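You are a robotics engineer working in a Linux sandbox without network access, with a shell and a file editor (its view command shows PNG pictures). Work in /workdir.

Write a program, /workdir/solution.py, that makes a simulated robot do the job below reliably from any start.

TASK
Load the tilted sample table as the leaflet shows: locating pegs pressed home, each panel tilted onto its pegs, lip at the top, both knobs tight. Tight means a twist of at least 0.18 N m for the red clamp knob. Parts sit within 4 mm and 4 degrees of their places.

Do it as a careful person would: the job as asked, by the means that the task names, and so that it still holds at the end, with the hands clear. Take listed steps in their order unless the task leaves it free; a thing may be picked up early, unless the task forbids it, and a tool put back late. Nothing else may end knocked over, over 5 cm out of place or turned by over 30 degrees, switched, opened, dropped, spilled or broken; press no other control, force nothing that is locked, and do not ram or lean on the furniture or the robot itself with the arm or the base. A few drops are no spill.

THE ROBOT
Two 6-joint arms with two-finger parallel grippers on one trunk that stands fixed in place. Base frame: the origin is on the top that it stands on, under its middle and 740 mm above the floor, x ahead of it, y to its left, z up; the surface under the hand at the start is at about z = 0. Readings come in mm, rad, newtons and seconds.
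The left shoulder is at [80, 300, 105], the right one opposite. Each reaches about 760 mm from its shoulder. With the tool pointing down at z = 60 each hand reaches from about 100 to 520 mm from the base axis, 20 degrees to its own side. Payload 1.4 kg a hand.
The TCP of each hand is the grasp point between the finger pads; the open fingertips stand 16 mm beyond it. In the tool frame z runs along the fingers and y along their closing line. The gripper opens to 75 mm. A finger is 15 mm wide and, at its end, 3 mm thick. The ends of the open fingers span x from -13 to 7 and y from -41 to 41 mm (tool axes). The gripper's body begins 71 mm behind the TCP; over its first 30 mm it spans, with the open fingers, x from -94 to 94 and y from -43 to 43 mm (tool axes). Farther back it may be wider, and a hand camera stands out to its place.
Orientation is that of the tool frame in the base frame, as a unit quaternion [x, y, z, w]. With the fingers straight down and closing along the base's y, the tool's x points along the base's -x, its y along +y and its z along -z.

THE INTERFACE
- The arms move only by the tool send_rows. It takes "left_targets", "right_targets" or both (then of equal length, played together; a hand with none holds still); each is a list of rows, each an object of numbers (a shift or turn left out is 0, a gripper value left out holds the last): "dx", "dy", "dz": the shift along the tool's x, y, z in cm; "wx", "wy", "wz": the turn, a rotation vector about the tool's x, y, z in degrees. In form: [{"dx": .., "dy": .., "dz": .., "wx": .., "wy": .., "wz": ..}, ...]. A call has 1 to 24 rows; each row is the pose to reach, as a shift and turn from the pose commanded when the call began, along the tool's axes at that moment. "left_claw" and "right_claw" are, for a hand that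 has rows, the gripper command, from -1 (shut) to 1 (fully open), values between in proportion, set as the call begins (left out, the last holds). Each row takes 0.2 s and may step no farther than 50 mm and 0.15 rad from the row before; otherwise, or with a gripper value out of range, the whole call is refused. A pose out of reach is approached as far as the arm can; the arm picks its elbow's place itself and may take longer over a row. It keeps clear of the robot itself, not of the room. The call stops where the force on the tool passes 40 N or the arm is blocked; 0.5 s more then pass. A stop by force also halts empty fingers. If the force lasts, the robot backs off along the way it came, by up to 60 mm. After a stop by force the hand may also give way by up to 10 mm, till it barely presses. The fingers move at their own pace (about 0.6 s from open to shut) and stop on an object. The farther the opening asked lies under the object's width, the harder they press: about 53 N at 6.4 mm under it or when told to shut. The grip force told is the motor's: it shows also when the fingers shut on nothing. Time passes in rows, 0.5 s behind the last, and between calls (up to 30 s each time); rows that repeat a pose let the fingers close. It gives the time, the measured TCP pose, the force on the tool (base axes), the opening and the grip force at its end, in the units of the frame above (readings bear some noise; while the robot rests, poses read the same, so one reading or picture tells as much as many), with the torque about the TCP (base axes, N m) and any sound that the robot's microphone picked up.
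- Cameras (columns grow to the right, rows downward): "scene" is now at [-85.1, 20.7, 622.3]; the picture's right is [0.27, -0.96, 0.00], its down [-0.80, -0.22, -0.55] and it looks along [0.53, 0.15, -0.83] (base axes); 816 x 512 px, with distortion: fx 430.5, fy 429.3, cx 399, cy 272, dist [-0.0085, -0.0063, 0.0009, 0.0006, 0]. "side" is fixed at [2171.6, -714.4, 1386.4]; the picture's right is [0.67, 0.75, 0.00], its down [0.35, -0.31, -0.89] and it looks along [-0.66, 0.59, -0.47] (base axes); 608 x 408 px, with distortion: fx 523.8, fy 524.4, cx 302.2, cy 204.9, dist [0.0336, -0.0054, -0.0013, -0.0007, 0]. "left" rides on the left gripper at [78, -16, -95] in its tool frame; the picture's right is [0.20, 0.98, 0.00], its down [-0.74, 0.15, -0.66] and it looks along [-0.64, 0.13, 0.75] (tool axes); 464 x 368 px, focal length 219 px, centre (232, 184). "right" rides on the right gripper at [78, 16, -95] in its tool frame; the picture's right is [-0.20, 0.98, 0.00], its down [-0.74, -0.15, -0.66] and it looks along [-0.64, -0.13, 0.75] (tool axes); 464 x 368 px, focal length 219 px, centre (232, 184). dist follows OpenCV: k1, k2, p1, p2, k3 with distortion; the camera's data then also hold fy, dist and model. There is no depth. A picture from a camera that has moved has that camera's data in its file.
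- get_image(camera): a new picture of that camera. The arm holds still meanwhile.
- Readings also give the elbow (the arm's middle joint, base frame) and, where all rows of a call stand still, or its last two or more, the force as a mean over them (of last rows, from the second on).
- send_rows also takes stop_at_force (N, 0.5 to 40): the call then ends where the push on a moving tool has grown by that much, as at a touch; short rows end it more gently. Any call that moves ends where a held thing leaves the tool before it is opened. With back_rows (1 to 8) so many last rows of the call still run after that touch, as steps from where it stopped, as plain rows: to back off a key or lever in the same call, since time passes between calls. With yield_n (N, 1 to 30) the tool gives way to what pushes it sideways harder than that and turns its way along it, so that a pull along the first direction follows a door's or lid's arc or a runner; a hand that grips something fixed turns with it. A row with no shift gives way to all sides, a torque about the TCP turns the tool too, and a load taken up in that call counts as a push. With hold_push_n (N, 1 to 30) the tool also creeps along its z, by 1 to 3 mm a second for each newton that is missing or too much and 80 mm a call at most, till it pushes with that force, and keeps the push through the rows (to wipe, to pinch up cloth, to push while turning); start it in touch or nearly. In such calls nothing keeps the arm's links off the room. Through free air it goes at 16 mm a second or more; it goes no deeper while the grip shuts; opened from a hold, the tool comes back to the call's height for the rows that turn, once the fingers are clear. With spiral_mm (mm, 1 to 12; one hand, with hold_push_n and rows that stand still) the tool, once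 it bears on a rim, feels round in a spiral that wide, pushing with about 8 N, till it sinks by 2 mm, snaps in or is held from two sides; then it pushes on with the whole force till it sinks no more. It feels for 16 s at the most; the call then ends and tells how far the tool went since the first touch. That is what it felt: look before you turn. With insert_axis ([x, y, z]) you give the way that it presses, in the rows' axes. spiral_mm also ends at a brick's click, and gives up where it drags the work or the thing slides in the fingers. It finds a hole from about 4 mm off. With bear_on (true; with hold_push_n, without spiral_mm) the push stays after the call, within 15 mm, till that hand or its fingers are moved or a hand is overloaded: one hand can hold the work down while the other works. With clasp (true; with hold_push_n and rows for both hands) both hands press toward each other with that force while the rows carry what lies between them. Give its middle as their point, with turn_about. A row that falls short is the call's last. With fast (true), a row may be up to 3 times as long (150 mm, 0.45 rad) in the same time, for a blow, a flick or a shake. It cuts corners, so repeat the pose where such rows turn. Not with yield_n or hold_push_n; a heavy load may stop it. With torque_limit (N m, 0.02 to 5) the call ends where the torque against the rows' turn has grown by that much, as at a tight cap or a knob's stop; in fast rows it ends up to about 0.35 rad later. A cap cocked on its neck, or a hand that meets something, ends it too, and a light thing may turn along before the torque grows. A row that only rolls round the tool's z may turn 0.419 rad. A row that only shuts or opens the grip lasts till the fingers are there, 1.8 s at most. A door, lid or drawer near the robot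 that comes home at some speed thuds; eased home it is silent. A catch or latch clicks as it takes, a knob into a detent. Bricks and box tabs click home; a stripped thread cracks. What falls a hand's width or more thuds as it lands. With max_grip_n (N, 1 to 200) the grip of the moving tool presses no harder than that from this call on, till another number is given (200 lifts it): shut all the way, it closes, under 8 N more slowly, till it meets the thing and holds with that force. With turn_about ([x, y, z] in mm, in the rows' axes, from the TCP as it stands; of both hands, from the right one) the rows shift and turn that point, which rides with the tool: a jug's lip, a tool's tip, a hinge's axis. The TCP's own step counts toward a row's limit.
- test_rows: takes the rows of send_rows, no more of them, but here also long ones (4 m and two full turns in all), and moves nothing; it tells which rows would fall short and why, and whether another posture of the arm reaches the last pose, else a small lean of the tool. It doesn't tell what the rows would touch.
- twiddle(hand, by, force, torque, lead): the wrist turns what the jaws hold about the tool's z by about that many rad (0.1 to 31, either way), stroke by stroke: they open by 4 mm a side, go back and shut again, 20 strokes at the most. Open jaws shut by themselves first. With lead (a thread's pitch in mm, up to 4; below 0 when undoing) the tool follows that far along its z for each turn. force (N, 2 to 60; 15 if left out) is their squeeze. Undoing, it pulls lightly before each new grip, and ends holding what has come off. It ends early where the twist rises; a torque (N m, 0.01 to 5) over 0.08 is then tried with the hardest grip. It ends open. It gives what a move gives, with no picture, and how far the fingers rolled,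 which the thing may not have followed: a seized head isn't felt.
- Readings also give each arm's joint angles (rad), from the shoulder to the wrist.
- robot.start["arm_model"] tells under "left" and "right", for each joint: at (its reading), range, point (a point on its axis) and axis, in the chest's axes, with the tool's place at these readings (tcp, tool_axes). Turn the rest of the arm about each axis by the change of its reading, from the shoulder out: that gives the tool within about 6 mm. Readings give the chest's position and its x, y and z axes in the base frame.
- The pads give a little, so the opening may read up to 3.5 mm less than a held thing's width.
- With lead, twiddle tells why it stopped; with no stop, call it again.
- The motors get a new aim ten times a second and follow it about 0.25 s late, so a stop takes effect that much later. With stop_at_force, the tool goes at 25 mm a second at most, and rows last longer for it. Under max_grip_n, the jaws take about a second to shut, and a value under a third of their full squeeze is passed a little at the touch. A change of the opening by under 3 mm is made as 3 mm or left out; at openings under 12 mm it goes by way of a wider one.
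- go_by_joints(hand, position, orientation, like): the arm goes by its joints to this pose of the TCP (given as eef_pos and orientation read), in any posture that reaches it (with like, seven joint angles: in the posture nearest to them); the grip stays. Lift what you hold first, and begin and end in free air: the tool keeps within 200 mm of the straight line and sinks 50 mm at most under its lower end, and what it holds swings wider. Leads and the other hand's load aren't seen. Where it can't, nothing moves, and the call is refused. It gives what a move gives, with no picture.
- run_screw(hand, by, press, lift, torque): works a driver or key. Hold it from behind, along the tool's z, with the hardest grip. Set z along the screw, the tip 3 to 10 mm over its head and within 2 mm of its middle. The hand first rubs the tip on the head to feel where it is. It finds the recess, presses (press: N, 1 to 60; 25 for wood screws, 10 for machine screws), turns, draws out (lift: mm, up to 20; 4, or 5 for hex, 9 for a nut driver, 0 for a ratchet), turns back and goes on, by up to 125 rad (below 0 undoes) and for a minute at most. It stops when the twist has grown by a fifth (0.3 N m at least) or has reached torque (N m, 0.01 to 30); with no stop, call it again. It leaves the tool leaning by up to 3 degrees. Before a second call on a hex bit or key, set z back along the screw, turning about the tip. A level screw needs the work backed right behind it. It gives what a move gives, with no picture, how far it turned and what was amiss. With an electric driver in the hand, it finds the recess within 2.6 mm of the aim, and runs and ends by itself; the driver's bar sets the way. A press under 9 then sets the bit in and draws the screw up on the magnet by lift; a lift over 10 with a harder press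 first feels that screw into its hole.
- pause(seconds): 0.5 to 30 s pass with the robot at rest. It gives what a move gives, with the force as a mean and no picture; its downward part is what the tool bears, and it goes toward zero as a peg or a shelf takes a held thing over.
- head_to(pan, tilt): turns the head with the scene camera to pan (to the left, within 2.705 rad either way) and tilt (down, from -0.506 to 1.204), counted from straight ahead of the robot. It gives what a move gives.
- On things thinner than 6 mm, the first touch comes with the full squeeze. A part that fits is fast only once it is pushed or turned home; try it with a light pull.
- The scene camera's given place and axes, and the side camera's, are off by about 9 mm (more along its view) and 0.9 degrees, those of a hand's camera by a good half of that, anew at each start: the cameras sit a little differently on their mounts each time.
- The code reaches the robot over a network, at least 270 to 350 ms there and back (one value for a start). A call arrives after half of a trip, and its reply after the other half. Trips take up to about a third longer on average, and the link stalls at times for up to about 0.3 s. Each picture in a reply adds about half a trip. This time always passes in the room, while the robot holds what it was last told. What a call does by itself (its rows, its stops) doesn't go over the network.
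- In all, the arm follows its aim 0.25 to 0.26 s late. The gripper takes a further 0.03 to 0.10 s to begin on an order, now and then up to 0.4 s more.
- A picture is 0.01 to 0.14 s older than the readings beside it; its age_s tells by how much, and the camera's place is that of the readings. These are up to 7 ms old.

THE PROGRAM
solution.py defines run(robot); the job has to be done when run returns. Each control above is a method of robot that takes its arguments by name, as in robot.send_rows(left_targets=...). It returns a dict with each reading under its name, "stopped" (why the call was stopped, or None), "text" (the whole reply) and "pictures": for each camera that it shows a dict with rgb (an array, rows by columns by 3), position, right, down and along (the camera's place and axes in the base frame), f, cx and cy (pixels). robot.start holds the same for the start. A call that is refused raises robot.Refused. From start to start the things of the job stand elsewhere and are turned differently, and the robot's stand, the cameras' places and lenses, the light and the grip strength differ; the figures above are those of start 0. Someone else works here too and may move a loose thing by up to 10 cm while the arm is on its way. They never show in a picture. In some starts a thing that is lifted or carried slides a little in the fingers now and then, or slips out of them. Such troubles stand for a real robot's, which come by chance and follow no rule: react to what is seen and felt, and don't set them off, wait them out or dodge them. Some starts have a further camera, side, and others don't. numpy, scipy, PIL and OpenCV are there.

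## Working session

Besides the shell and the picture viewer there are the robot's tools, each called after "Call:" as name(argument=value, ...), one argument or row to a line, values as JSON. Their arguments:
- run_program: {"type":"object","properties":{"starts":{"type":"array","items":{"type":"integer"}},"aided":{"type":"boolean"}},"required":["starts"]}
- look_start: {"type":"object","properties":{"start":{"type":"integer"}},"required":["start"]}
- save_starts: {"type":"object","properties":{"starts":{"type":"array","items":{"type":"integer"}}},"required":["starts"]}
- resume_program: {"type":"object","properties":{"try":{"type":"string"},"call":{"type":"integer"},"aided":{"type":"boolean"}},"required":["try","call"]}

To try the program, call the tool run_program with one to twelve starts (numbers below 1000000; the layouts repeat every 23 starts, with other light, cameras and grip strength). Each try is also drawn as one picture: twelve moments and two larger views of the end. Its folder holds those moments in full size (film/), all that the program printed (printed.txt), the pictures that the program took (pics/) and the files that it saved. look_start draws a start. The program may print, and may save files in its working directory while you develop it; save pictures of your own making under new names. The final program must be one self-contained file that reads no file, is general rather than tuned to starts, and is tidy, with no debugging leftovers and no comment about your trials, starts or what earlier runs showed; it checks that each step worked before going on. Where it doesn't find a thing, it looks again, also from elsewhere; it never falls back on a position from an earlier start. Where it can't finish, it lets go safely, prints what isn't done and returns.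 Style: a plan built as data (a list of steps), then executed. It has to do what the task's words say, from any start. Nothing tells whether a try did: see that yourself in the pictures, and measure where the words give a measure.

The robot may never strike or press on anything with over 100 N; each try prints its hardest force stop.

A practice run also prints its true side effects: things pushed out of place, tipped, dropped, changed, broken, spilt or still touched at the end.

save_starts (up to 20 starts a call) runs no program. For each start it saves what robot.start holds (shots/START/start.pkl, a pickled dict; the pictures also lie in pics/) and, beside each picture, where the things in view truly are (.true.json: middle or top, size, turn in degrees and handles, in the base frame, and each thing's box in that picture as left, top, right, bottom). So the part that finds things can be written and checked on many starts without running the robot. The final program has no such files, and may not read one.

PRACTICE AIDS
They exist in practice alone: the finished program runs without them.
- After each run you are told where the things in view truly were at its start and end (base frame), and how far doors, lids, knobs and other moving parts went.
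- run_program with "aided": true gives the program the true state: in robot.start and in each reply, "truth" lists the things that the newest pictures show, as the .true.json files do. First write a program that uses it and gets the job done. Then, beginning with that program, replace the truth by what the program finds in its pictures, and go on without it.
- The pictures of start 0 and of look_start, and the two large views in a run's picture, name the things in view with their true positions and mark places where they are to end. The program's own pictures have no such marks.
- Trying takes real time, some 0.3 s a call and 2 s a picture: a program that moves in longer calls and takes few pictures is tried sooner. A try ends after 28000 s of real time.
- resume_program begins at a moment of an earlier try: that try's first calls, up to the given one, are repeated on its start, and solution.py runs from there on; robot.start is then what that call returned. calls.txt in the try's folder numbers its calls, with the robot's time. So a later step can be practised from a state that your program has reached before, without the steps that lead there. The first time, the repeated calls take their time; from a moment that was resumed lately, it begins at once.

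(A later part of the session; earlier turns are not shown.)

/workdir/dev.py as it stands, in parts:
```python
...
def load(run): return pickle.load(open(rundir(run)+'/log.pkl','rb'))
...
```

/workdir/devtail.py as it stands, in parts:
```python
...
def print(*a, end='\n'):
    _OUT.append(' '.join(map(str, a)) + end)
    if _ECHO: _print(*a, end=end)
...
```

View /workdir/v/end049.png

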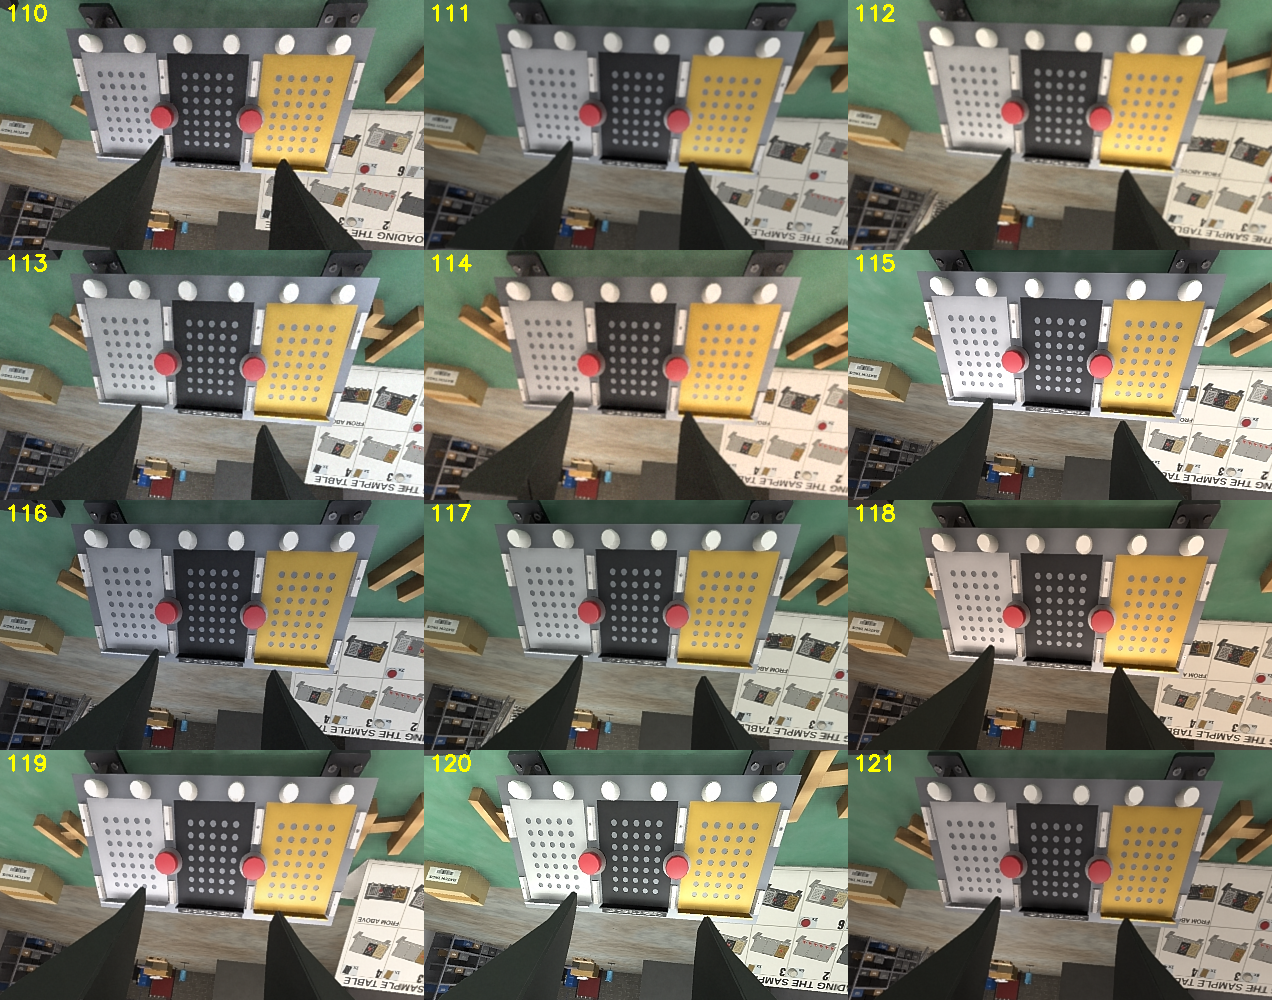

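Call:
run_program(
  starts=[71,122,123,124,125,126,127,128,129,130,131,132],
)

```text
start 71: the program ran to its end; ended at 1508 s after 694 calls; force stops 0; side effects: none; picture: runs/050_start71/film.png
truly, at the start (base frame, mm): silver sample panel middle [270.0, 357.0, 41.0], turned -85.0 degrees; gold sample panel middle [486.0, 462.0, 41.0], turned -99.0 degrees; black sample panel middle [609.0, -66.0, 41.0], turned -91.0 degrees; white locating peg middle [294.0, 48.0, 10.0], turned -20.0 degrees; white locating peg middle [312.0, -46.0, 10.0], turned -161.0 degrees; white locating peg middle [114.0, -56.0, 10.0], turned 158.0 degrees; white locating peg middle [439.0, -116.0, 10.0], turned 97.0 degrees; white locating peg middle [209.0, -175.0, 10.0], turned 91.0 degrees; white locating peg middle [342.0, -222.0, 25.0], turned -90.0 degrees; red clamp knob middle [428.0, -207.0, 13.0], turned 49.0 degrees; red clamp knob middle [425.0, -274.0, 13.0], turned 169.0 degrees; panel rest middle [270.0, 357.0, 15.0], turned -85.0 degrees; peg block middle [315.0, -170.0, 10.0], turned -90.0 degrees; panel rest middle [486.0, 462.0, 15.0], turned -99.0 degrees; panel rest middle [609.0, -66.0, 15.0], turned -91.0 degrees; batch tag carton middle [750.0, -485.0, 45.0], turned -101.0 degrees
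truly, at the end (base frame, mm): silver sample panel middle [432.0, 23.0, 133.0], turned -90.0 degrees; gold sample panel middle [432.0, 277.0, 133.0], turned -90.0 degrees; black sample panel middle [432.0, 150.0, 133.0], turned -90.0 degrees; white locating peg middle [379.0, 119.0, 67.0], turned -107.0 degrees; white locating peg middle [379.0, 245.0, 67.0], turned 72.0 degrees; white locating peg middle [378.0, 181.0, 67.0], turned -104.0 degrees; white locating peg middle [379.0, 307.0, 67.0], turned 91.0 degrees; white locating peg middle [378.0, 55.0, 67.0], turned -60.0 degrees; white locating peg middle [378.0, -7.0, 67.0], turned -51.0 degrees; red clamp knob middle [433.0, 87.0, 139.0], turned 42.0 degrees; red clamp knob middle [433.0, 213.0, 139.0], turned 140.0 degrees; panel rest middle [270.0, 357.0, 15.0], turned -85.0 degrees; peg block middle [315.0, -170.0, 10.0], turned -90.0 degrees; panel rest middle [486.0, 462.0, 15.0], turned -99.0 degrees
Setback in "tilt the black panel onto its pegs": the black panel has shifted too far in the fingers.
The table is loaded.

start 122: the program ran to its end; ended at 1314 s after 595 calls; force stops 0; side effects: none; picture: runs/050_start122/film.png
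truly, at the start (base frame, mm): silver sample panel middle [197.0, 422.0, 41.0], turned -113.0 degrees; gold sample panel middle [414.0, 425.0, 41.0], turned -108.0 degrees; black sample panel middle [560.0, -96.0, 41.0], turned -74.0 degrees; white locating peg middle [159.0, -30.0, 10.0], turned 130.0 degrees; white locating peg middle [260.0, -20.0, 25.0], turned -90.0 degrees; white locating peg middle [282.0, -205.0, 10.0], turned -5.0 degrees; white locating peg middle [260.0, -72.0, 25.0], turned -90.0 degrees; white locating peg middle [206.0, -123.0, 25.0], turned -90.0 degrees; white locating peg middle [295.0, -135.0, 10.0], turned -31.0 degrees; red clamp knob middle [465.0, -337.0, 13.0], turned -37.0 degrees; red clamp knob middle [547.0, -264.0, 13.0], turned 41.0 degrees; panel rest middle [197.0, 422.0, 15.0], turned -113.0 degrees; panel rest middle [414.0, 425.0, 15.0], turned -108.0 degrees; panel rest middle [560.0, -96.0, 15.0], turned -74.0 degrees; peg block middle [233.0, -71.0, 10.0], turned -90.0 degrees; batch tag carton middle [700.0, -485.0, 45.0], turned -101.0 degrees
truly, at the end (base frame, mm): silver sample panel middle [382.0, 24.0, 133.0], turned -90.0 degrees; gold sample panel middle [382.0, 274.0, 133.0], turned -90.0 degrees; black sample panel middle [382.0, 149.0, 133.0], turned -90.0 degrees; white locating peg middle [328.0, 181.0, 67.0], turned 114.0 degrees; white locating peg middle [329.0, 119.0, 67.0], turned -84.0 degrees; white locating peg middle [329.0, 245.0, 67.0], turned -95.0 degrees; white locating peg middle [329.0, -7.0, 67.0], turned -69.0 degrees; white locating peg middle [328.0, 55.0, 67.0], turned -120.0 degrees; white locating peg middle [329.0, 307.0, 67.0], turned -73.0 degrees; red clamp knob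 middle [383.0, 213.0, 139.0], turned -41.0 degrees; red clamp knob middle [383.0, 87.0, 139.0], turned -138.0 degrees; panel rest middle [197.0, 422.0, 15.0], turned -113.0 degrees; peg block middle [229.0, -71.0, 10.0], turned -92.0 degrees; panel rest middle [414.0, 424.0, 15.0], turned -108.0 degrees
Setback in "press peg 1 home": the fingers were held up on their way in.
Setback in "press peg 1 home": the peg does not lie as it was seen.
The table is loaded.

start 123: the program ran to its end; ended at 1434 s after 661 calls; force stops 0; side effects: none; picture: runs/050_start123/film.png
truly, at the start (base frame, mm): silver sample panel middle [227.0, 288.0, 41.0], turned -74.0 degrees; gold sample panel middle [460.0, 451.0, 41.0], turned -61.0 degrees; black sample panel middle [597.0, -160.0, 41.0], turned -108.0 degrees; white locating peg middle [188.0, -28.0, 10.0], turned -119.0 degrees; white locating peg middle [391.0, -164.0, 10.0], turned -97.0 degrees; white locating peg middle [136.0, -178.0, 10.0], turned 123.0 degrees; white locating peg middle [378.0, -272.0, 10.0], turned -27.0 degrees; white locating peg middle [200.0, -215.0, 10.0], turned 90.0 degrees; white locating peg middle [372.0, -320.0, 10.0], turned 0.0 degrees; red clamp knob middle [540.0, -397.0, 13.0], turned 129.0 degrees; red clamp knob middle [444.0, -341.0, 13.0], turned -8.0 degrees; peg block middle [315.0, -220.0, 10.0], turned -90.0 degrees; panel rest middle [460.0, 451.0, 15.0], turned -61.0 degrees; panel rest middle [597.0, -160.0, 15.0], turned -108.0 degrees; leaflet middle [712.0, 538.0, 133.0], turned -95.0 degrees; batch tag carton middle [750.0, -535.0, 45.0], turned -101.0 degrees
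truly, at the end (base frame, mm): silver sample panel middle [432.0, -25.0, 133.0], turned -90.0 degrees; gold sample panel middle [432.0, 226.0, 133.0], turned -90.0 degrees; black sample panel middle [432.0, 100.0, 133.0], turned -90.0 degrees; white locating peg middle [379.0, 5.0, 67.0], turned -60.0 degrees; white locating peg middle [379.0, 131.0, 67.0], turned 27.0 degrees; white locating peg middle [379.0, 195.0, 67.0], turned 87.0 degrees; white locating peg middle [378.0, 257.0, 67.0], turned -88.0 degrees; white locating peg middle [378.0, -57.0, 67.0], turned -169.0 degrees; white locating peg middle [379.0, 69.0, 67.0], turned -38.0 degrees; red clamp knob middle [433.0, 37.0, 139.0], turned -70.0 degrees; red clamp knob middle [433.0, 163.0, 139.0], turned 31.0 degrees; panel rest middle [227.0, 288.0, 15.0], turned -74.0 degrees; peg block middle [315.0, -220.0, 10.0], turned -90.0 degrees
The table is loaded.

start 124: the program ran to its end; ended at 1349 s after 641 calls; force stops 0; side effects: none; picture: runs/050_start124/film.png
truly, at the start (base frame, mm): silver sample panel middle [242.0, 275.0, 41.0], turned -82.0 degrees; gold sample panel middle [457.0, 330.0, 41.0], turned -73.0 degrees; black sample panel middle [497.0, -208.0, 41.0], turned -91.0 degrees; white locating peg middle [234.0, -99.0, 10.0], turned 110.0 degrees; white locating peg middle [386.0, -215.0, 10.0], turned -118.0 degrees; white locating peg middle [137.0, -150.0, 10.0], turned -109.0 degrees; white locating peg middle [342.0, -270.0, 25.0], turned -90.0 degrees; white locating peg middle [288.0, -322.0, 25.0], turned -90.0 degrees; white locating peg middle [475.0, -346.0, 10.0], turned 83.0 degrees; red clamp knob middle [544.0, -307.0, 13.0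], turned -88.0 degrees; red clamp knob middle [574.0, -433.0, 13.0], turned 37.0 degrees; panel rest middle [242.0, 275.0, 15.0], turned -82.0 degrees; peg block middle [315.0, -270.0, 10.0], turned -90.0 degrees; panel rest middle [497.0, -208.0, 15.0], turned -91.0 degrees; panel rest middle [457.0, 330.0, 15.0], turned -73.0 degrees; leaflet middle [713.0, 484.0, 133.0], turned -94.0 degrees
truly, at the end (base frame, mm): silver sample panel middle [432.0, -77.0, 133.0], turned -90.0 degrees; gold sample panel middle [432.0, 176.0, 133.0], turned -90.0 degrees; black sample panel middle [432.0, 51.0, 133.0], turned -90.0 degrees; white locating peg middle [379.0, 19.0, 67.0], turned -60.0 degrees; white locating peg middle [379.0, 207.0, 67.0], turned 71.0 degrees; white locating peg middle [379.0, 145.0, 67.0], turned -85.0 degrees; white locating peg middle [379.0, -107.0, 67.0], turned 0.0 degrees; white locating peg middle [379.0, -45.0, 67.0], turned -140.0 degrees; white locating peg middle [379.0, 81.0, 67.0], turned 84.0 degrees; red clamp knob middle [433.0, 113.0, 139.0], turned 78.0 degrees; red clamp knob middle [433.0, -13.0, 139.0], turned 59.0 degrees; panel rest middle [242.0, 275.0, 15.0], turned -82.0 degrees; peg block middle [315.0, -270.0, 10.0], turned -90.0 degrees; panel rest middle [456.0, 330.0, 15.0], turned -73.0 degrees; panel rest middle [497.0, -208.0, 15.0], turned -91.0 degrees
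Setback in "start the left knob": the knob does not lie as it was seen.
Setback in "start the left knob": the knob does not lie as it was seen.
The table is loaded.

start 125: the program ran to its end; ended at 1435 s after 675 calls; force stops 0; side effects: none; picture: runs/050_start125/film.png
truly, at the start (base frame, mm): silver sample panel middle [264.0, 364.0, 41.0], turned -60.0 degrees; gold sample panel middle [479.0, 417.0, 41.0], turned -97.0 degrees; black sample panel middle [584.0, -175.0, 41.0], turned -119.0 degrees; white locating peg middle [175.0, -114.0, 10.0], turned 76.0 degrees; white locating peg middle [251.0, 44.0, 10.0], turned 93.0 degrees; white locating peg middle [228.0, -125.0, 10.0], turned 12.0 degrees; white locating peg middle [346.0, -176.0, 25.0], turned -88.0 degrees; white locating peg middle [120.0, -149.0, 10.0], turned 174.0 degrees; white locating peg middle [348.0, -228.0, 25.0], turned -88.0 degrees; red clamp knob middle [448.0, -151.0, 13.0], turned -144.0 degrees; red clamp knob middle [422.0, -306.0, 13.0], turned -99.0 degrees; peg block middle [319.0, -177.0, 10.0], turned -88.0 degrees; panel rest middle [264.0, 364.0, 15.0], turned -60.0 degrees; panel rest middle [479.0, 417.0, 15.0], turned -97.0 degrees; panel rest middle [584.0, -175.0, 15.0], turned -119.0 degrees; batch tag carton middle [750.0, -485.0, 45.0], turned -101.0 degrees
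truly, at the end (base frame, mm): silver sample panel middle [432.0, 24.0, 133.0], turned -90.0 degrees; gold sample panel middle [432.0, 276.0, 133.0], turned -90.0 degrees; black sample panel middle [432.0, 151.0, 133.0], turned -90.0 degrees; white locating peg middle [379.0, 245.0, 67.0], turned -140.0 degrees; white locating peg middle [378.0, 181.0, 67.0], turned -94.0 degrees; white locating peg middle [378.0, 307.0, 67.0], turned 69.0 degrees; white locating peg middle [379.0, 55.0, 67.0], turned -49.0 degrees; white locating peg middle [378.0, 119.0, 67.0], turned -106.0 degrees; white locating peg middle [379.0, -7.0, 67.0], turned -38.0 degrees; red clamp knob middle [433.0, 87.0, 139.0], turned -35.0 degrees; red clamp knob middle [433.0, 213.0, 139.0], turned -75.0 degrees; panel rest middle [264.0, 364.0, 15.0], turned -60.0 degrees; peg block middle [318.0, -177.0, 10.0], turned -88.0 degrees; panel rest middle [480.0, 417.0, 15.0], turned -97.0 degrees
The table is loaded.

start 126: the program ran to its end; ended at 1206 s after 548 calls; force stops 0; side effects: none; picture: runs/050_start126/film.png
truly, at the start (base frame, mm): silver sample panel middle [233.0, 424.0, 41.0], turned -110.0 degrees; gold sample panel middle [437.0, 433.0, 41.0], turned -74.0 degrees; black sample panel middle [541.0, -150.0, 41.0], turned -106.0 degrees; white locating peg middle [213.0, -12.0, 10.0], turned 122.0 degrees; white locating peg middle [292.0, -168.0, 25.0], turned -90.0 degrees; white locating peg middle [133.0, -91.0, 10.0], turned 31.0 degrees; white locating peg middle [292.0, -220.0, 25.0], turned -90.0 degrees; white locating peg middle [235.0, -337.0, 10.0], turned 25.0 degrees; white locating peg middle [292.0, -272.0, 25.0],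 turned -90.0 degrees; red clamp knob middle [303.0, -374.0, 13.0], turned 168.0 degrees; red clamp knob middle [528.0, -396.0, 13.0], turned -120.0 degrees; peg block middle [265.0, -220.0, 10.0], turned -90.0 degrees; panel rest middle [233.0, 424.0, 15.0], turned -110.0 degrees; panel rest middle [437.0, 433.0, 15.0], turned -74.0 degrees; panel rest middle [541.0, -150.0, 15.0], turned -106.0 degrees; batch tag carton middle [700.0, -535.0, 45.0], turned -101.0 degrees
truly, at the end (base frame, mm): silver sample panel middle [382.0, -25.0, 133.0], turned -90.0 degrees; gold sample panel middle [382.0, 228.0, 133.0], turned -90.0 degrees; black sample panel middle [382.0, 100.0, 133.0], turned -90.0 degrees; white locating peg middle [329.0, 195.0, 67.0], turned -119.0 degrees; white locating peg middle [329.0, 5.0, 67.0], turned -60.0 degrees; white locating peg middle [329.0, 131.0, 67.0], turned 75.0 degrees; white locating peg middle [329.0, 69.0, 67.0], turned -77.0 degrees; white locating peg middle [329.0, 257.0, 67.0], turned -83.0 degrees; white locating peg middle [328.0, -57.0, 67.0], turned -70.0 degrees; red clamp knob middle [383.0, 163.0, 139.0], turned 161.0 degrees; red clamp knob middle [383.0, 37.0, 139.0], turned 171.0 degrees; peg block middle [264.0, -221.0, 10.0], turned -90.0 degrees; panel rest middle [233.0, 424.0, 15.0], turned -110.0 degrees
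Setback in "start the right knob": the knob does not lie as it was seen.
The table is loaded.

start 127: the program ran to its end; ended at 1405 s after 642 calls; force stops 0; side effects: none; picture: runs/050_start127/film.png
truly, at the start (base frame, mm): silver sample panel middle [255.0, 355.0, 41.0], turned -128.0 degrees; gold sample panel middle [471.0, 330.0, 41.0], turned -99.0 degrees; black sample panel middle [504.0, -269.0, 41.0], turned -90.0 degrees; white locating peg middle [305.0, -61.0, 10.0], turned 173.0 degrees; white locating peg middle [254.0, -101.0, 10.0], turned 62.0 degrees; white locating peg middle [195.0, -205.0, 25.0], turned -79.0 degrees; white locating peg middle [369.0, -246.0, 10.0], turned 48.0 degrees; white locating peg middle [204.0, -256.0, 25.0], turned -79.0 degrees; white locating peg middle [257.0, -246.0, 25.0], turned -79.0 degrees; red clamp knob middle [435.0, -377.0, 13.0], turned -170.0 degrees; red clamp knob middle [703.0, -395.0, 13.0], turned -41.0 degrees; panel rest middle [471.0, 330.0, 15.0], turned -99.0 degrees; panel rest middle [504.0, -269.0, 15.0], turned -90.0 degrees; panel rest middle [255.0, 355.0, 15.0], turned -128.0 degrees; peg block middle [221.0, -200.0, 10.0], turned -79.0 degrees; leaflet middle [723.0, 422.0, 133.0], turned -89.0 degrees
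truly, at the end (base frame, mm): silver sample panel middle [432.0, -75.0, 133.0], turned -90.0 degrees; gold sample panel middle [432.0, 177.0, 133.0], turned -90.0 degrees; black sample panel middle [432.0, 50.0, 133.0], turned -90.0 degrees; white locating peg middle [379.0, 145.0, 67.0], turned 175.0 degrees; white locating peg middle [379.0, 207.0, 67.0], turned -78.0 degrees; white locating peg middle [379.0, -45.0, 67.0], turned -111.0 degrees; white locating peg middle [379.0, 81.0, 67.0], turned -71.0 degrees; white locating peg middle [378.0, 19.0, 67.0], turned -96.0 degrees; white locating peg middle [379.0, -107.0, 67.0], turned -40.0 degrees; red clamp knob middle [433.0, 113.0, 139.0], turned 50.0 degrees; red clamp knob middle [433.0, -13.0, 139.0], turned 3.0 degrees; peg block middle [221.0, -200.0, 10.0], turned -80.0 degrees; panel rest middle [255.0, 355.0, 15.0], turned -128.0 degrees; panel rest middle [471.0, 330.0, 15.0], turned -99.0 degrees; panel rest middle [505.0, -269.0, 15.0], turned -90.0 degrees
Setback in "press peg 2 home": the right hand cannot get at the peg.
Setback in "press peg 2 home": the fingers missed the peg.
Setback in "press peg 2 home": the peg does not lie as it was seen.
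Setback in "start the right knob": the knob does not lie as it was seen.
The table is loaded.

start 128: the program ran to its end; ended at 1260 s after 594 calls; force stops 0; side effects: none; picture: runs/050_start128/film.png
truly, at the start (base frame, mm): silver sample panel middle [256.0, 361.0, 41.0], turned -66.0 degrees; gold sample panel middle [475.0, 451.0, 41.0], turned -78.0 degrees; black sample panel middle [534.0, -113.0, 41.0], turned -78.0 degrees; white locating peg middle [170.0, 10.0, 10.0], turned -148.0 degrees; white locating peg middle [250.0, 2.0, 10.0], turned 128.0 degrees; white locating peg middle [173.0, -86.0, 10.0], turned 89.0 degrees; white locating peg middle [273.0, -64.0, 10.0], turned -43.0 degrees; white locating peg middle [282.0, -231.0, 25.0], turned -86.0 degrees; white locating peg middle [336.0, -227.0, 25.0], turned -86.0 degrees; red clamp knob middle [331.0, -325.0, 13.0], turned 144.0 degrees; red clamp knob middle [513.0, -226.0, 13.0], turned -42.0 degrees; peg block middle [306.0, -177.0, 10.0], turned -86.0 degrees; panel rest middle [256.0, 361.0, 15.0], turned -66.0 degrees; panel rest middle [475.0, 451.0, 15.0], turned -78.0 degrees; panel rest middle [534.0, -113.0, 15.0], turned -78.0 degrees; batch tag carton middle [750.0, -485.0, 45.0], turned -101.0 degrees
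truly, at the end (base frame, mm): silver sample panel middle [432.0, 23.0, 133.0], turned -90.0 degrees; gold sample panel middle [432.0, 277.0, 133.0], turned -90.0 degrees; black sample panel middle [432.0, 149.0, 133.0], turned -90.0 degrees; white locating peg middle [378.0, 119.0, 67.0], turned -97.0 degrees; white locating peg middle [378.0, 245.0, 67.0], turned -96.0 degrees; white locating peg middle [378.0, 307.0, 67.0], turned -78.0 degrees; white locating peg middle [378.0, 181.0, 67.0], turned -104.0 degrees; white locating peg middle [379.0, 55.0, 67.0], turned -109.0 degrees; white locating peg middle [379.0, -7.0, 67.0], turned -57.0 degrees; red clamp knob middle [433.0, 213.0, 139.0], turned 128.0 degrees; red clamp knob middle [433.0, 87.0, 139.0], turned 95.0 degrees; panel rest middle [256.0, 361.0, 15.0], turned -66.0 degrees; peg block middle [305.0, -177.0, 10.0], turned -86.0 degrees; panel rest middle [443.0, 443.0, 15.0], turned -78.0 degrees
The table is loaded.

start 129: the program ran to its end; ended at 686 s after 337 calls; force stops 0; side effects: none; picture: runs/050_start129/film.png
truly, at the start (base frame, mm): silver sample panel middle [222.0, 279.0, 41.0], turned -56.0 degrees; gold sample panel middle [392.0, 453.0, 41.0], turned -102.0 degrees; black sample panel middle [484.0, -189.0, 41.0], turned -76.0 degrees; white locating peg middle [116.0, -86.0, 25.0], turned -68.0 degrees; white locating peg middle [294.0, -114.0, 10.0], turned -20.0 degrees; white locating peg middle [135.0, -134.0, 25.0], turned -68.0 degrees; white locating peg middle [337.0, -205.0, 10.0], turned 81.0 degrees; white locating peg middle [285.0, -244.0, 10.0], turned 61.0 degrees; white locating peg middle [205.0, -162.0, 25.0], turned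 -68.0 degrees; red clamp knob middle [540.0, -303.0, 13.0], turned -120.0 degrees; red clamp knob middle [612.0, -287.0, 13.0], turned 165.0 degrees; panel rest middle [222.0, 279.0, 15.0], turned -56.0 degrees; panel rest middle [484.0, -189.0, 15.0], turned -76.0 degrees; panel rest middle [392.0, 453.0, 15.0], turned -102.0 degrees; peg block middle [160.0, -124.0, 10.0], turned -68.0 degrees; batch tag carton middle [700.0, -535.0, 45.0], turned -101.0 degrees
truly, at the end (base frame, mm): silver sample panel middle [222.0, 279.0, 41.0], turned -56.0 degrees; gold sample panel middle [382.0, 227.0, 133.0], turned -90.0 degrees; black sample panel middle [382.0, 100.0, 133.0], turned -90.0 degrees; red clamp knob middle [540.0, -303.0, 13.0], turned -120.0 degrees; red clamp knob middle [612.0, -287.0, 13.0], turned 165.0 degrees; panel rest middle [391.0, 452.0, 15.0], turned -101.0 degrees; panel rest middle [222.0, 279.0, 15.0], turned -56.0 degrees; peg block middle [160.0, -125.0, 10.0], turned -68.0 degrees; panel rest middle [483.0, -190.0, 15.0], turned -76.0 degrees
Setback in "tilt the silver panel onto its pegs": the silver panel does not lie as it was seen.
Setback in "tilt the silver panel onto its pegs": the silver panel does not lie as it was seen.
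Setback in "tilt the silver panel onto its pegs": the silver panel does not lie as it was seen.
Setback in "tilt the silver panel onto its pegs": the silver panel does not lie as it was seen.
Setback in "tilt the silver panel onto its pegs": the silver panel does not lie as it was seen.
Setback in "tilt the silver panel onto its pegs": the silver panel does not lie as it was seen.
Setback in "tilt the silver panel onto its pegs": the silver panel does not lie as it was seen.
Setback in "tilt the silver panel onto its pegs": the silver panel does not lie as it was seen.
Setback in "tilt the silver panel onto its pegs": the silver panel does not lie as it was seen.
Setback in "tilt the silver panel onto its pegs": the silver panel does not lie as it was seen.
Setback in "tilt the silver panel onto its pegs": the silver panel does not lie as it was seen.
Setback in "tilt the silver panel onto its pegs": the silver panel does not lie as it was seen.
Not done: tilt the silver panel onto its pegs; start the left knob; tighten the left knob; start the right knob; tighten the right knob; look over the loaded table.

start 130: the program ran to its end; ended at 1264 s after 577 calls; force stops 0; side effects: none; picture: runs/050_start130/film.png
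truly, at the start (base frame, mm): silver sample panel middle [252.0, 416.0, 41.0], turned -93.0 degrees; gold sample panel middle [434.0, 446.0, 41.0], turned -89.0 degrees; black sample panel middle [563.0, -142.0, 41.0], turned -118.0 degrees; white locating peg middle [107.0, -50.0, 10.0], turned -33.0 degrees; white locating peg middle [271.0, 24.0, 10.0], turned -7.0 degrees; white locating peg middle [288.0, -170.0, 25.0], turned -90.0 degrees; white locating peg middle [440.0, -186.0, 10.0], turned -78.0 degrees; white locating peg middle [179.0, -87.0, 10.0], turned -105.0 degrees; white locating peg middle [342.0, -222.0, 25.0], turned -90.0 degrees; red clamp knob middle [446.0, -385.0, 13.0], turned 163.0 degrees; red clamp knob middle [554.0, -354.0, 13.0], turned -58.0 degrees; panel rest middle [252.0, 416.0, 15.0], turned -93.0 degrees; peg block middle [315.0, -170.0, 10.0], turned -90.0 degrees; panel rest middle [434.0, 446.0, 15.0], turned -89.0 degrees; panel rest middle [563.0, -142.0, 15.0], turned -118.0 degrees; batch tag carton middle [750.0, -485.0, 45.0], turned -101.0 degrees
truly, at the end (base frame, mm): silver sample panel middle [432.0, 23.0, 133.0], turned -90.0 degrees; gold sample panel middle [432.0, 278.0, 133.0], turned -90.0 degrees; black sample panel middle [432.0, 151.0, 133.0], turned -90.0 degrees; white locating peg middle [379.0, 307.0, 67.0], turned -103.0 degrees; white locating peg middle [379.0, 245.0, 67.0], turned -92.0 degrees; white locating peg middle [379.0, -7.0, 67.0], turned 164.0 degrees; white locating peg middle [379.0, 181.0, 67.0], turned -101.0 degrees; white locating peg middle [379.0, 119.0, 67.0], turned -96.0 degrees; white locating peg middle [379.0, 55.0, 67.0], turned -179.0 degrees; red clamp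 knob middle [433.0, 213.0, 139.0], turned -159.0 degrees; red clamp knob middle [433.0, 87.0, 139.0], turned 42.0 degrees; panel rest middle [251.0, 416.0, 15.0], turned -93.0 degrees; peg block middle [314.0, -170.0, 10.0], turned -90.0 degrees; panel rest middle [433.0, 446.0, 15.0], turned -89.0 degrees
The table is loaded.

start 131: the program ran to its end; ended at 1186 s after 526 calls; force stops 0; side effects: none; picture: runs/050_start131/film.png
truly, at the start (base frame, mm): silver sample panel middle [224.0, 361.0, 41.0], turned -90.0 degrees; gold sample panel middle [430.0, 427.0, 41.0], turned -93.0 degrees; black sample panel middle [624.0, -140.0, 41.0], turned -69.0 degrees; white locating peg middle [195.0, -38.0, 25.0], turned -126.0 degrees; white locating peg middle [456.0, -205.0, 10.0], turned 153.0 degrees; white locating peg middle [164.0, -80.0, 25.0], turned -126.0 degrees; white locating peg middle [208.0, -112.0, 25.0], turned -126.0 degrees; white locating peg middle [298.0, -257.0, 10.0], turned 53.0 degrees; white locating peg middle [178.0, -154.0, 25.0], turned -126.0 degrees; red clamp knob middle [354.0, -387.0, 13.0], turned -23.0 degrees; red clamp knob middle [529.0, -306.0, 13.0], turned 0.0 degrees; panel rest middle [430.0, 427.0, 15.0], turned -93.0 degrees; panel rest middle [224.0, 361.0, 15.0], turned -90.0 degrees; panel rest middle [624.0, -140.0, 15.0], turned -69.0 degrees; peg block middle [186.0, -96.0, 10.0], turned -126.0 degrees; batch tag carton middle [750.0, -535.0, 45.0], turned -101.0 degrees
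truly, at the end (base frame, mm): silver sample panel middle [432.0, -25.0, 133.0], turned -90.0 degrees; gold sample panel middle [432.0, 228.0, 133.0], turned -90.0 degrees; black sample panel middle [432.0, 102.0, 133.0], turned -90.0 degrees; white locating peg middle [379.0, -57.0, 67.0], turned -109.0 degrees; white locating peg middle [378.0, 195.0, 67.0], turned -104.0 degrees; white locating peg middle [379.0, 5.0, 67.0], turned -147.0 degrees; white locating peg middle [379.0, 69.0, 67.0], turned -135.0 degrees; white locating peg middle [378.0, 257.0, 67.0], turned -119.0 degrees; white locating peg middle [379.0, 131.0, 67.0], turned 156.0 degrees; red clamp knob middle [433.0, 163.0, 139.0], turned 13.0 degrees; red clamp knob middle [433.0, 37.0, 139.0], turned 155.0 degrees; panel rest middle [224.0, 361.0, 15.0], turned -90.0 degrees; peg block middle [186.0, -96.0, 10.0], turned -126.0 degrees; panel rest middle [430.0, 427.0, 15.0], turned -93.0 degrees
The table is loaded.

start 132: the program ran to its end; ended at 1331 s after 625 calls; force stops 0; side effects: none; picture: runs/050_start132/film.png
truly, at the start (base frame, mm): silver sample panel middle [255.0, 342.0, 41.0], turned -70.0 degrees; gold sample panel middle [465.0, 461.0, 41.0], turned -56.0 degrees; black sample panel middle [512.0, -184.0, 41.0], turned -89.0 degrees; white locating peg middle [218.0, -49.0, 10.0], turned -84.0 degrees; white locating peg middle [291.0, 67.0, 10.0], turned 136.0 degrees; white locating peg middle [164.0, -44.0, 10.0], turned 98.0 degrees; white locating peg middle [342.0, -170.0, 25.0], turned -90.0 degrees; white locating peg middle [211.0, -149.0, 10.0], turned -36.0 degrees; white locating peg middle [395.0, -216.0, 10.0],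 turned -37.0 degrees; red clamp knob middle [484.0, -279.0, 13.0], turned -8.0 degrees; red clamp knob middle [592.0, -382.0, 13.0], turned -12.0 degrees; panel rest middle [255.0, 342.0, 15.0], turned -70.0 degrees; peg block middle [315.0, -170.0, 10.0], turned -90.0 degrees; panel rest middle [512.0, -184.0, 15.0], turned -89.0 degrees; panel rest middle [465.0, 461.0, 15.0], turned -56.0 degrees; batch tag carton middle [750.0, -485.0, 45.0], turned -101.0 degrees
truly, at the end (base frame, mm): silver sample panel middle [432.0, 25.0, 133.0], turned -90.0 degrees; gold sample panel middle [432.0, 277.0, 133.0], turned -90.0 degrees; black sample panel middle [432.0, 150.0, 133.0], turned -90.0 degrees; white locating peg middle [378.0, 181.0, 67.0], turned -103.0 degrees; white locating peg middle [378.0, 307.0, 67.0], turned -65.0 degrees; white locating peg middle [379.0, 119.0, 67.0], turned -114.0 degrees; white locating peg middle [378.0, -7.0, 67.0], turned -52.0 degrees; white locating peg middle [379.0, 55.0, 67.0], turned -54.0 degrees; white locating peg middle [379.0, 245.0, 67.0], turned 167.0 degrees; red clamp knob middle [433.0, 213.0, 139.0], turned -39.0 degrees; red clamp knob middle [433.0, 87.0, 139.0], turned -47.0 degrees; panel rest middle [255.0, 341.0, 15.0], turned -70.0 degrees; peg block middle [315.0, -170.0, 10.0], turned -90.0 degrees; panel rest middle [465.0, 461.0, 15.0], turned -55.0 degrees
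Setback in "press peg 1 home": the peg does not lie as it was seen.
The table is loaded.
```

```bash
cd /workdir && python3 - <<'E'
import glob,cv2,numpy as np
fs=sorted(glob.glob('runs/050_start129/pics/*_left.png'))[-15:]
ims=[]
for f in fs[:12]:
    im=cv2.imread(f).copy()
    cv2.putText(im,f[-12:-9],(5,20),0,0.7,(0,255,255),2);ims.append(im)
cv2.imwrite('v/a129.png',cv2.resize(np.vstack([np.hstack(ims[i:i+4]) for i in range(0,12,4)]),None,fx=0.8,fy=0.8,interpolation=cv2.INTER_AREA))
E
tail -42 runs/050_start129/calls.txt | tr '\n' ';'; cat replay.py | head -70
```

```text
296 596.0 s send_rows;297 598.0 s send_rows;298 599.2 s send_rows;299 600.6 s send_rows;300 601.8 s send_rows;301 603.5 s send_rows;302 605.3 s send_rows;303 608.8 s send_rows;304 609.1 s get_image;305 611.7 s send_rows;306 613.6 s send_rows;307 615.4 s send_rows;308 615.8 s get_image;309 619.7 s send_rows;310 623.1 s send_rows;311 626.8 s send_rows;312 630.4 s send_rows;313 630.8 s get_image;314 634.3 s send_rows;315 634.6 s get_image;316 637.9 s send_rows;317 638.2 s get_image;318 642.0 s send_rows;319 642.4 s get_image;320 645.9 s send_rows;321 646.3 s get_image;322 650.6 s send_rows;323 650.9 s get_image;324 654.8 s send_rows;325 655.1 s get_image;326 658.8 s send_rows;327 659.1 s get_image;328 664.7 s send_rows;329 668.7 s send_rows;330 669.0 s get_image;331 672.2 s send_rows;332 672.5 s get_image;333 676.4 s send_rows;334 676.8 s get_image;335 680.5 s send_rows;336 680.8 s get_image;337 685.7 s send_rows;"""replay(run, upto): the run's own program on its logged replies, stopping before call upto+1; gives (namespace, cell, traceback frames)"""
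import pickle,glob,sys,numpy as np
class Halt(BaseException): pass
def replay(run,upto,start=None,source=None):
    a=str(run).split('_');folder=glob.glob(f'/workdir/runs/{int(a[0]):03d}_start'+(a[1] if len(a)>1 else '*'))[0]
    d=pickle.load(open(folder+'/log.pkl','rb'));ns={'__name__':'prog'}
    import types;m=types.ModuleType('prog');sys.modules['prog']=m;ns=m.__dict__
    exec(compile(source or open(folder+'/solution.py').read(),'prog','exec'),ns)
    ck=max(k for k in d['ck'] if k<=upto) if start is None else start
    class R:
        class Refused(Exception): pass
        n=ck
        def __getattr__(s,name):
            def g(**kw):
                if s.n>=upto: s.last=(name,kw);raise Halt()
                s.n+=1;e=d['log'][s.n-d['first']];assert e[0]==name,(s.n,e[0],name);return e[2]
            return g
    cell=ns['_loads'](d['ck'][ck][1]);cell.robot=R();ns['_ECHO']=False
    try: ns['experiment'](cell)
    except Halt:
        tb=sys.exc_info()[2];fr=[]
        while tb: fr.append(tb.tb_frame);tb=tb.tb_next
        return ns,cell,{f.f_code.co_name:f.f_locals for f in fr}
```

View /workdir/v/a129.png

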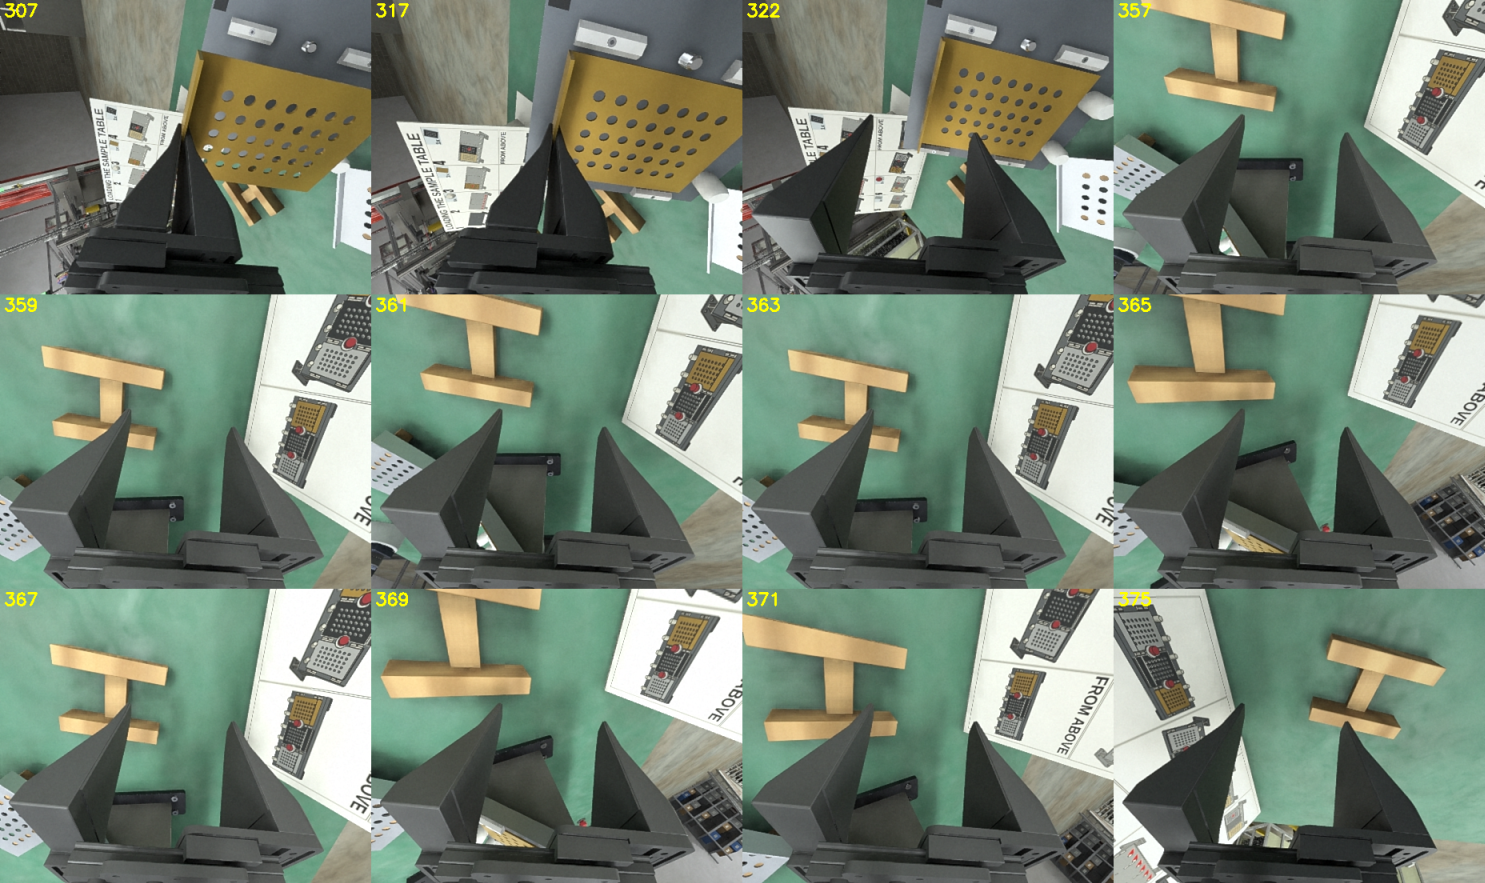

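```bash
cd /workdir && cat dev.py tools.py | head -120; python3 -c "
import pickle;d=pickle.load(open('layouts.pkl','rb'));print(type(d),len(d));print(d[14] if isinstance(d,(list,dict)) else '')" | cut -c1-900; cat runs/050_start129/pics/$(ls runs/050_start129/pics | grep json | head -1); ls runs/050_start129/pics | grep png | head -30 | tr '\n' ' '
```

```text
"""offline access to the program's names and to logged runs"""
import glob,pickle,sys,os
from tools import *
exec(compile(''.join(open(f).read() for f in sorted(glob.glob('/workdir/src/*.py')))+open('/workdir/devtail.py').read(),'prog','exec'))
class Fake:
    Refused=RuntimeError
    def __init__(s,start): s.start=start;s.n=0;s.next=None
    def get_image(s,camera): return s.next
def rundir(run):
    a=str(run).split('_');return glob.glob(f'/workdir/runs/{int(a[0]):03d}_start'+(a[1] if len(a)>1 else '*'))[0]
def load(run): return pickle.load(open(rundir(run)+'/log.pkl','rb'))
def cell_of(d,call=None):
    c=_loads(d['end'] if call is None else d['ck'][call][1]);c.robot=Fake(None)
    c.snaps=getattr(c,'snaps',0);c.slid_from=getattr(c,'slid_from',{})
    for a in c.arms:
        if not hasattr(a,'seen_tcp'): a.seen_tcp=None
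        if not hasattr(a,'stand'): a.stand=np.zeros(6)
    return c
def entry(d,call): return d['log'][call-d['first']]
def reading_at(d,call):
    while 'time' not in entry(d,call)[2]: call-=1
    return entry(d,call)[2]
def view_of(d,cell,v):
    if isinstance(v,int): v=[w for w in d['views'] if w['call']==v][0]
    arm=getattr(cell,v['hand']);arm.heading=v['heading'];cell.reading=reading_at(d,v['call'])
    cell.robot.next=entry(d,v['call'])[2];cell.robot.n=v['call'];w=View(arm);_VIEWS.clear();w.raw=cell.robot.next['pictures'][v['hand']]['rgb'];w.truth=cell.robot.next.get('truth');return w
def dots(view,pts,s=2,col=(255,0,0),im=None,mask=False):
    if im is None:
        im=view.raw.copy()
        if mask: im[view.free==0]//=2
        im=up(im,s)
    pts=np.asarray(pts,float).reshape(-1,3);seen=carry(inv(view.camera()),pts)
    for p in (view.flatten(seen[seen[:,2]>10])+.5)*s-.5:
        if abs(p).max()<5000: cv2.circle(im,(int(round(p[0])),int(round(p[1]))),0 if s<2 else 1,col,-1)
    return im
def recal(d,n=17):
    """the logged study of the table, done again with the present code"""
    c=cell_of(d)
    vs=[view_of(d,c,v) for v in d['views'][:n]]
    fits=[v.fit(table_edges,c.table(),[30]*3+[.1]*3,(5,3,2,2)) for v in vs]
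    S_=[(v.arm,Sighting.of(v,f)) for v,f in zip(vs,fits) if f.share>.7 and f.agreeing>=70]
    for a in c.arms: a.sightings=[s for b,s in S_ if b is a]
    c.misfits=calibrate(c);return c
def truth_pose(t):
    M=shift(*t['centre'])@turn(2,t['yaw']*DEG)
    return M
def true_table(c): return shift(332+50*round((c.table_place[0]-332)/50),50*round(c.table_place[1]/50),63.5)@turn(Z,-np.pi/2)@turn(X,47*DEG)
import pickle,numpy as np,cv2,json
np.set_printoptions(suppress=True,precision=3,linewidth=200)
def S(i): return pickle.load(open(f'/workdir/shots/{i}/start.pkl','rb'))
def save(name,rgb): cv2.imwrite(f'/workdir/v/{name}.png',rgb[...,::-1])
def montage(ims,cols,labels=None):
    h=max(i.shape[0] for i in ims);w=max(i.shape[1] for i in ims)
    rows=(len(ims)+cols-1)//cols
    M=np.zeros((rows*h,cols*w,3),np.uint8)
    for k,im in enumerate(ims):
        im=np.ascontiguousarray(im).copy()
        if im.ndim==2: im=np.dstack([im]*3)
        if labels is not None: cv2.putText(im,str(labels[k]),(4,16),0,0.5,(255,255,0),1)
        M[k//cols*h:k//cols*h+im.shape[0],k%cols*w:k%cols*w+im.shape[1]]=im
    return M
def up(im,s): return cv2.resize(im,None,fx=s,fy=s,interpolation=cv2.INTER_CUBIC)
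def scatter(x,y,xr,yr,col=None,size=(460,330),title=''):
    im=np.full((size[1],size[0],3),255,np.uint8)
    fx=lambda v:int((v-xr[0])/(xr[1]-xr[0])*size[0]);fy=lambda v:int((yr[1]-v)/(yr[1]-yr[0])*size[1])
    def ticks(r):
        st=10**np.floor(np.log10((r[1]-r[0])/3));st*=[1,2,5][int(np.searchsorted([9,18],(r[1]-r[0])/st))];return np.arange(np.ceil(r[0]/st)*st,r[1],st)
    for t in ticks(xr): cv2.line(im,(fx(t),0),(fx(t),size[1]),(215,)*3 if abs(t)>1e-9 else (120,)*3);cv2.putText(im,f'{t:g}',(fx(t),size[1]-3),0,.35,(0,0,0))
    for t in ticks(yr): cv2.line(im,(0,fy(t)),(size[0],fy(t)),(215,)*3 if abs(t)>1e-9 else (120,)*3);cv2.putText(im,f'{t:g}',(2,fy(t)),0,.35,(0,0,0))
    C=[(220,0,0),(0,150,0),(0,0,255),(200,120,0),(150,0,150),(0,0,0)]
    for i in range(len(x)): cv2.circle(im,(fx(x[i]),fy(y[i])),2,C[int(col[i])%6 if col is not None else 0],-1)
    cv2.putText(im,title,(40,14),0,.5,(0,0,0));cv2.rectangle(im,(0,0),(size[0]-1,size[1]-1),(0,0,0));return im
<class 'dict'> 23
[('batch tag carton', [700.0, -535.0, 45.0], -101.0, 0.0), ('black sample panel', [484.0, -189.0, 41.0], -76.0, 0.0), ('gold sample panel', [392.0, 453.0, 41.0], -102.0, 0.0), ('peg block', [160.0, -124.0, 10.0], -68.0, 0.0), ('red clamp knob', [540.0, -303.0, 13.0], -120.0, 0.0), ('red clamp knob', [612.0, -287.0, 13.0], 165.0, 0.0), ('silver sample panel', [222.0, 279.0, 41.0], -56.0, 0.0), ('white locating peg', [116.0, -86.0, 25.0], -68.0, 0.0), ('white locating peg', [135.0, -134.0, 25.0], -68.0, 0.0), ('white locating peg', [205.0, -162.0, 25.0], -68.0, 0.0), ('white locating peg', [285.0, -244.0, 10.0], 61.0, 90.0), ('white locating peg', [294.0, -114.0, 10.0], -20.0, 90.0), ('white locating peg', [337.0, -205.0, 10.0], 81.0, 90.0)]
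{"position": [228.8, 281.8, 211.0], "right": [-0.2028, 0.9792, -0.0064], "down": [0.7439, 0.1583, 0.6493], "along": [0.6367, 0.1269, -0.7605], "f": 219.1, "cx": 232.0, "cy": 184.0, "age_s": 0.109}000_left.png 000_right.png 000_scene.png 000_side.png 004_left.png 006_left.png 010_left.png 013_left.png 015_left.png 018_left.png 021_left.png 023_left.png 026_left.png 028_left.png 031_left.png 033_left.png 036_left.png 038_left.png 042_right.png 046_right.png 050_right.png 053_right.png 055_right.png 058_right.png 060_right.png 063_right.png 065_right.png 068_right.png 070_right.png 073_right.png 
```

```bash
cd /workdir && python3 - <<'E'
import glob,cv2,numpy as np
fs=sorted(glob.glob('runs/050_start129/pics/*_left.png'))[9:17]
ims=[]
for f in fs:
    im=cv2.imread(f).copy()
    cv2.putText(im,f[-12:-9],(5,20),0,0.7,(0,255,255),2);ims.append(im)
cv2.imwrite('v/a129.png',cv2.resize(np.vstack([np.hstack(ims[i:i+4]) for i in range(0,8,4)]),None,fx=0.8,fy=0.8,interpolation=cv2.INTER_AREA))
E
```

```text
(no output)
```

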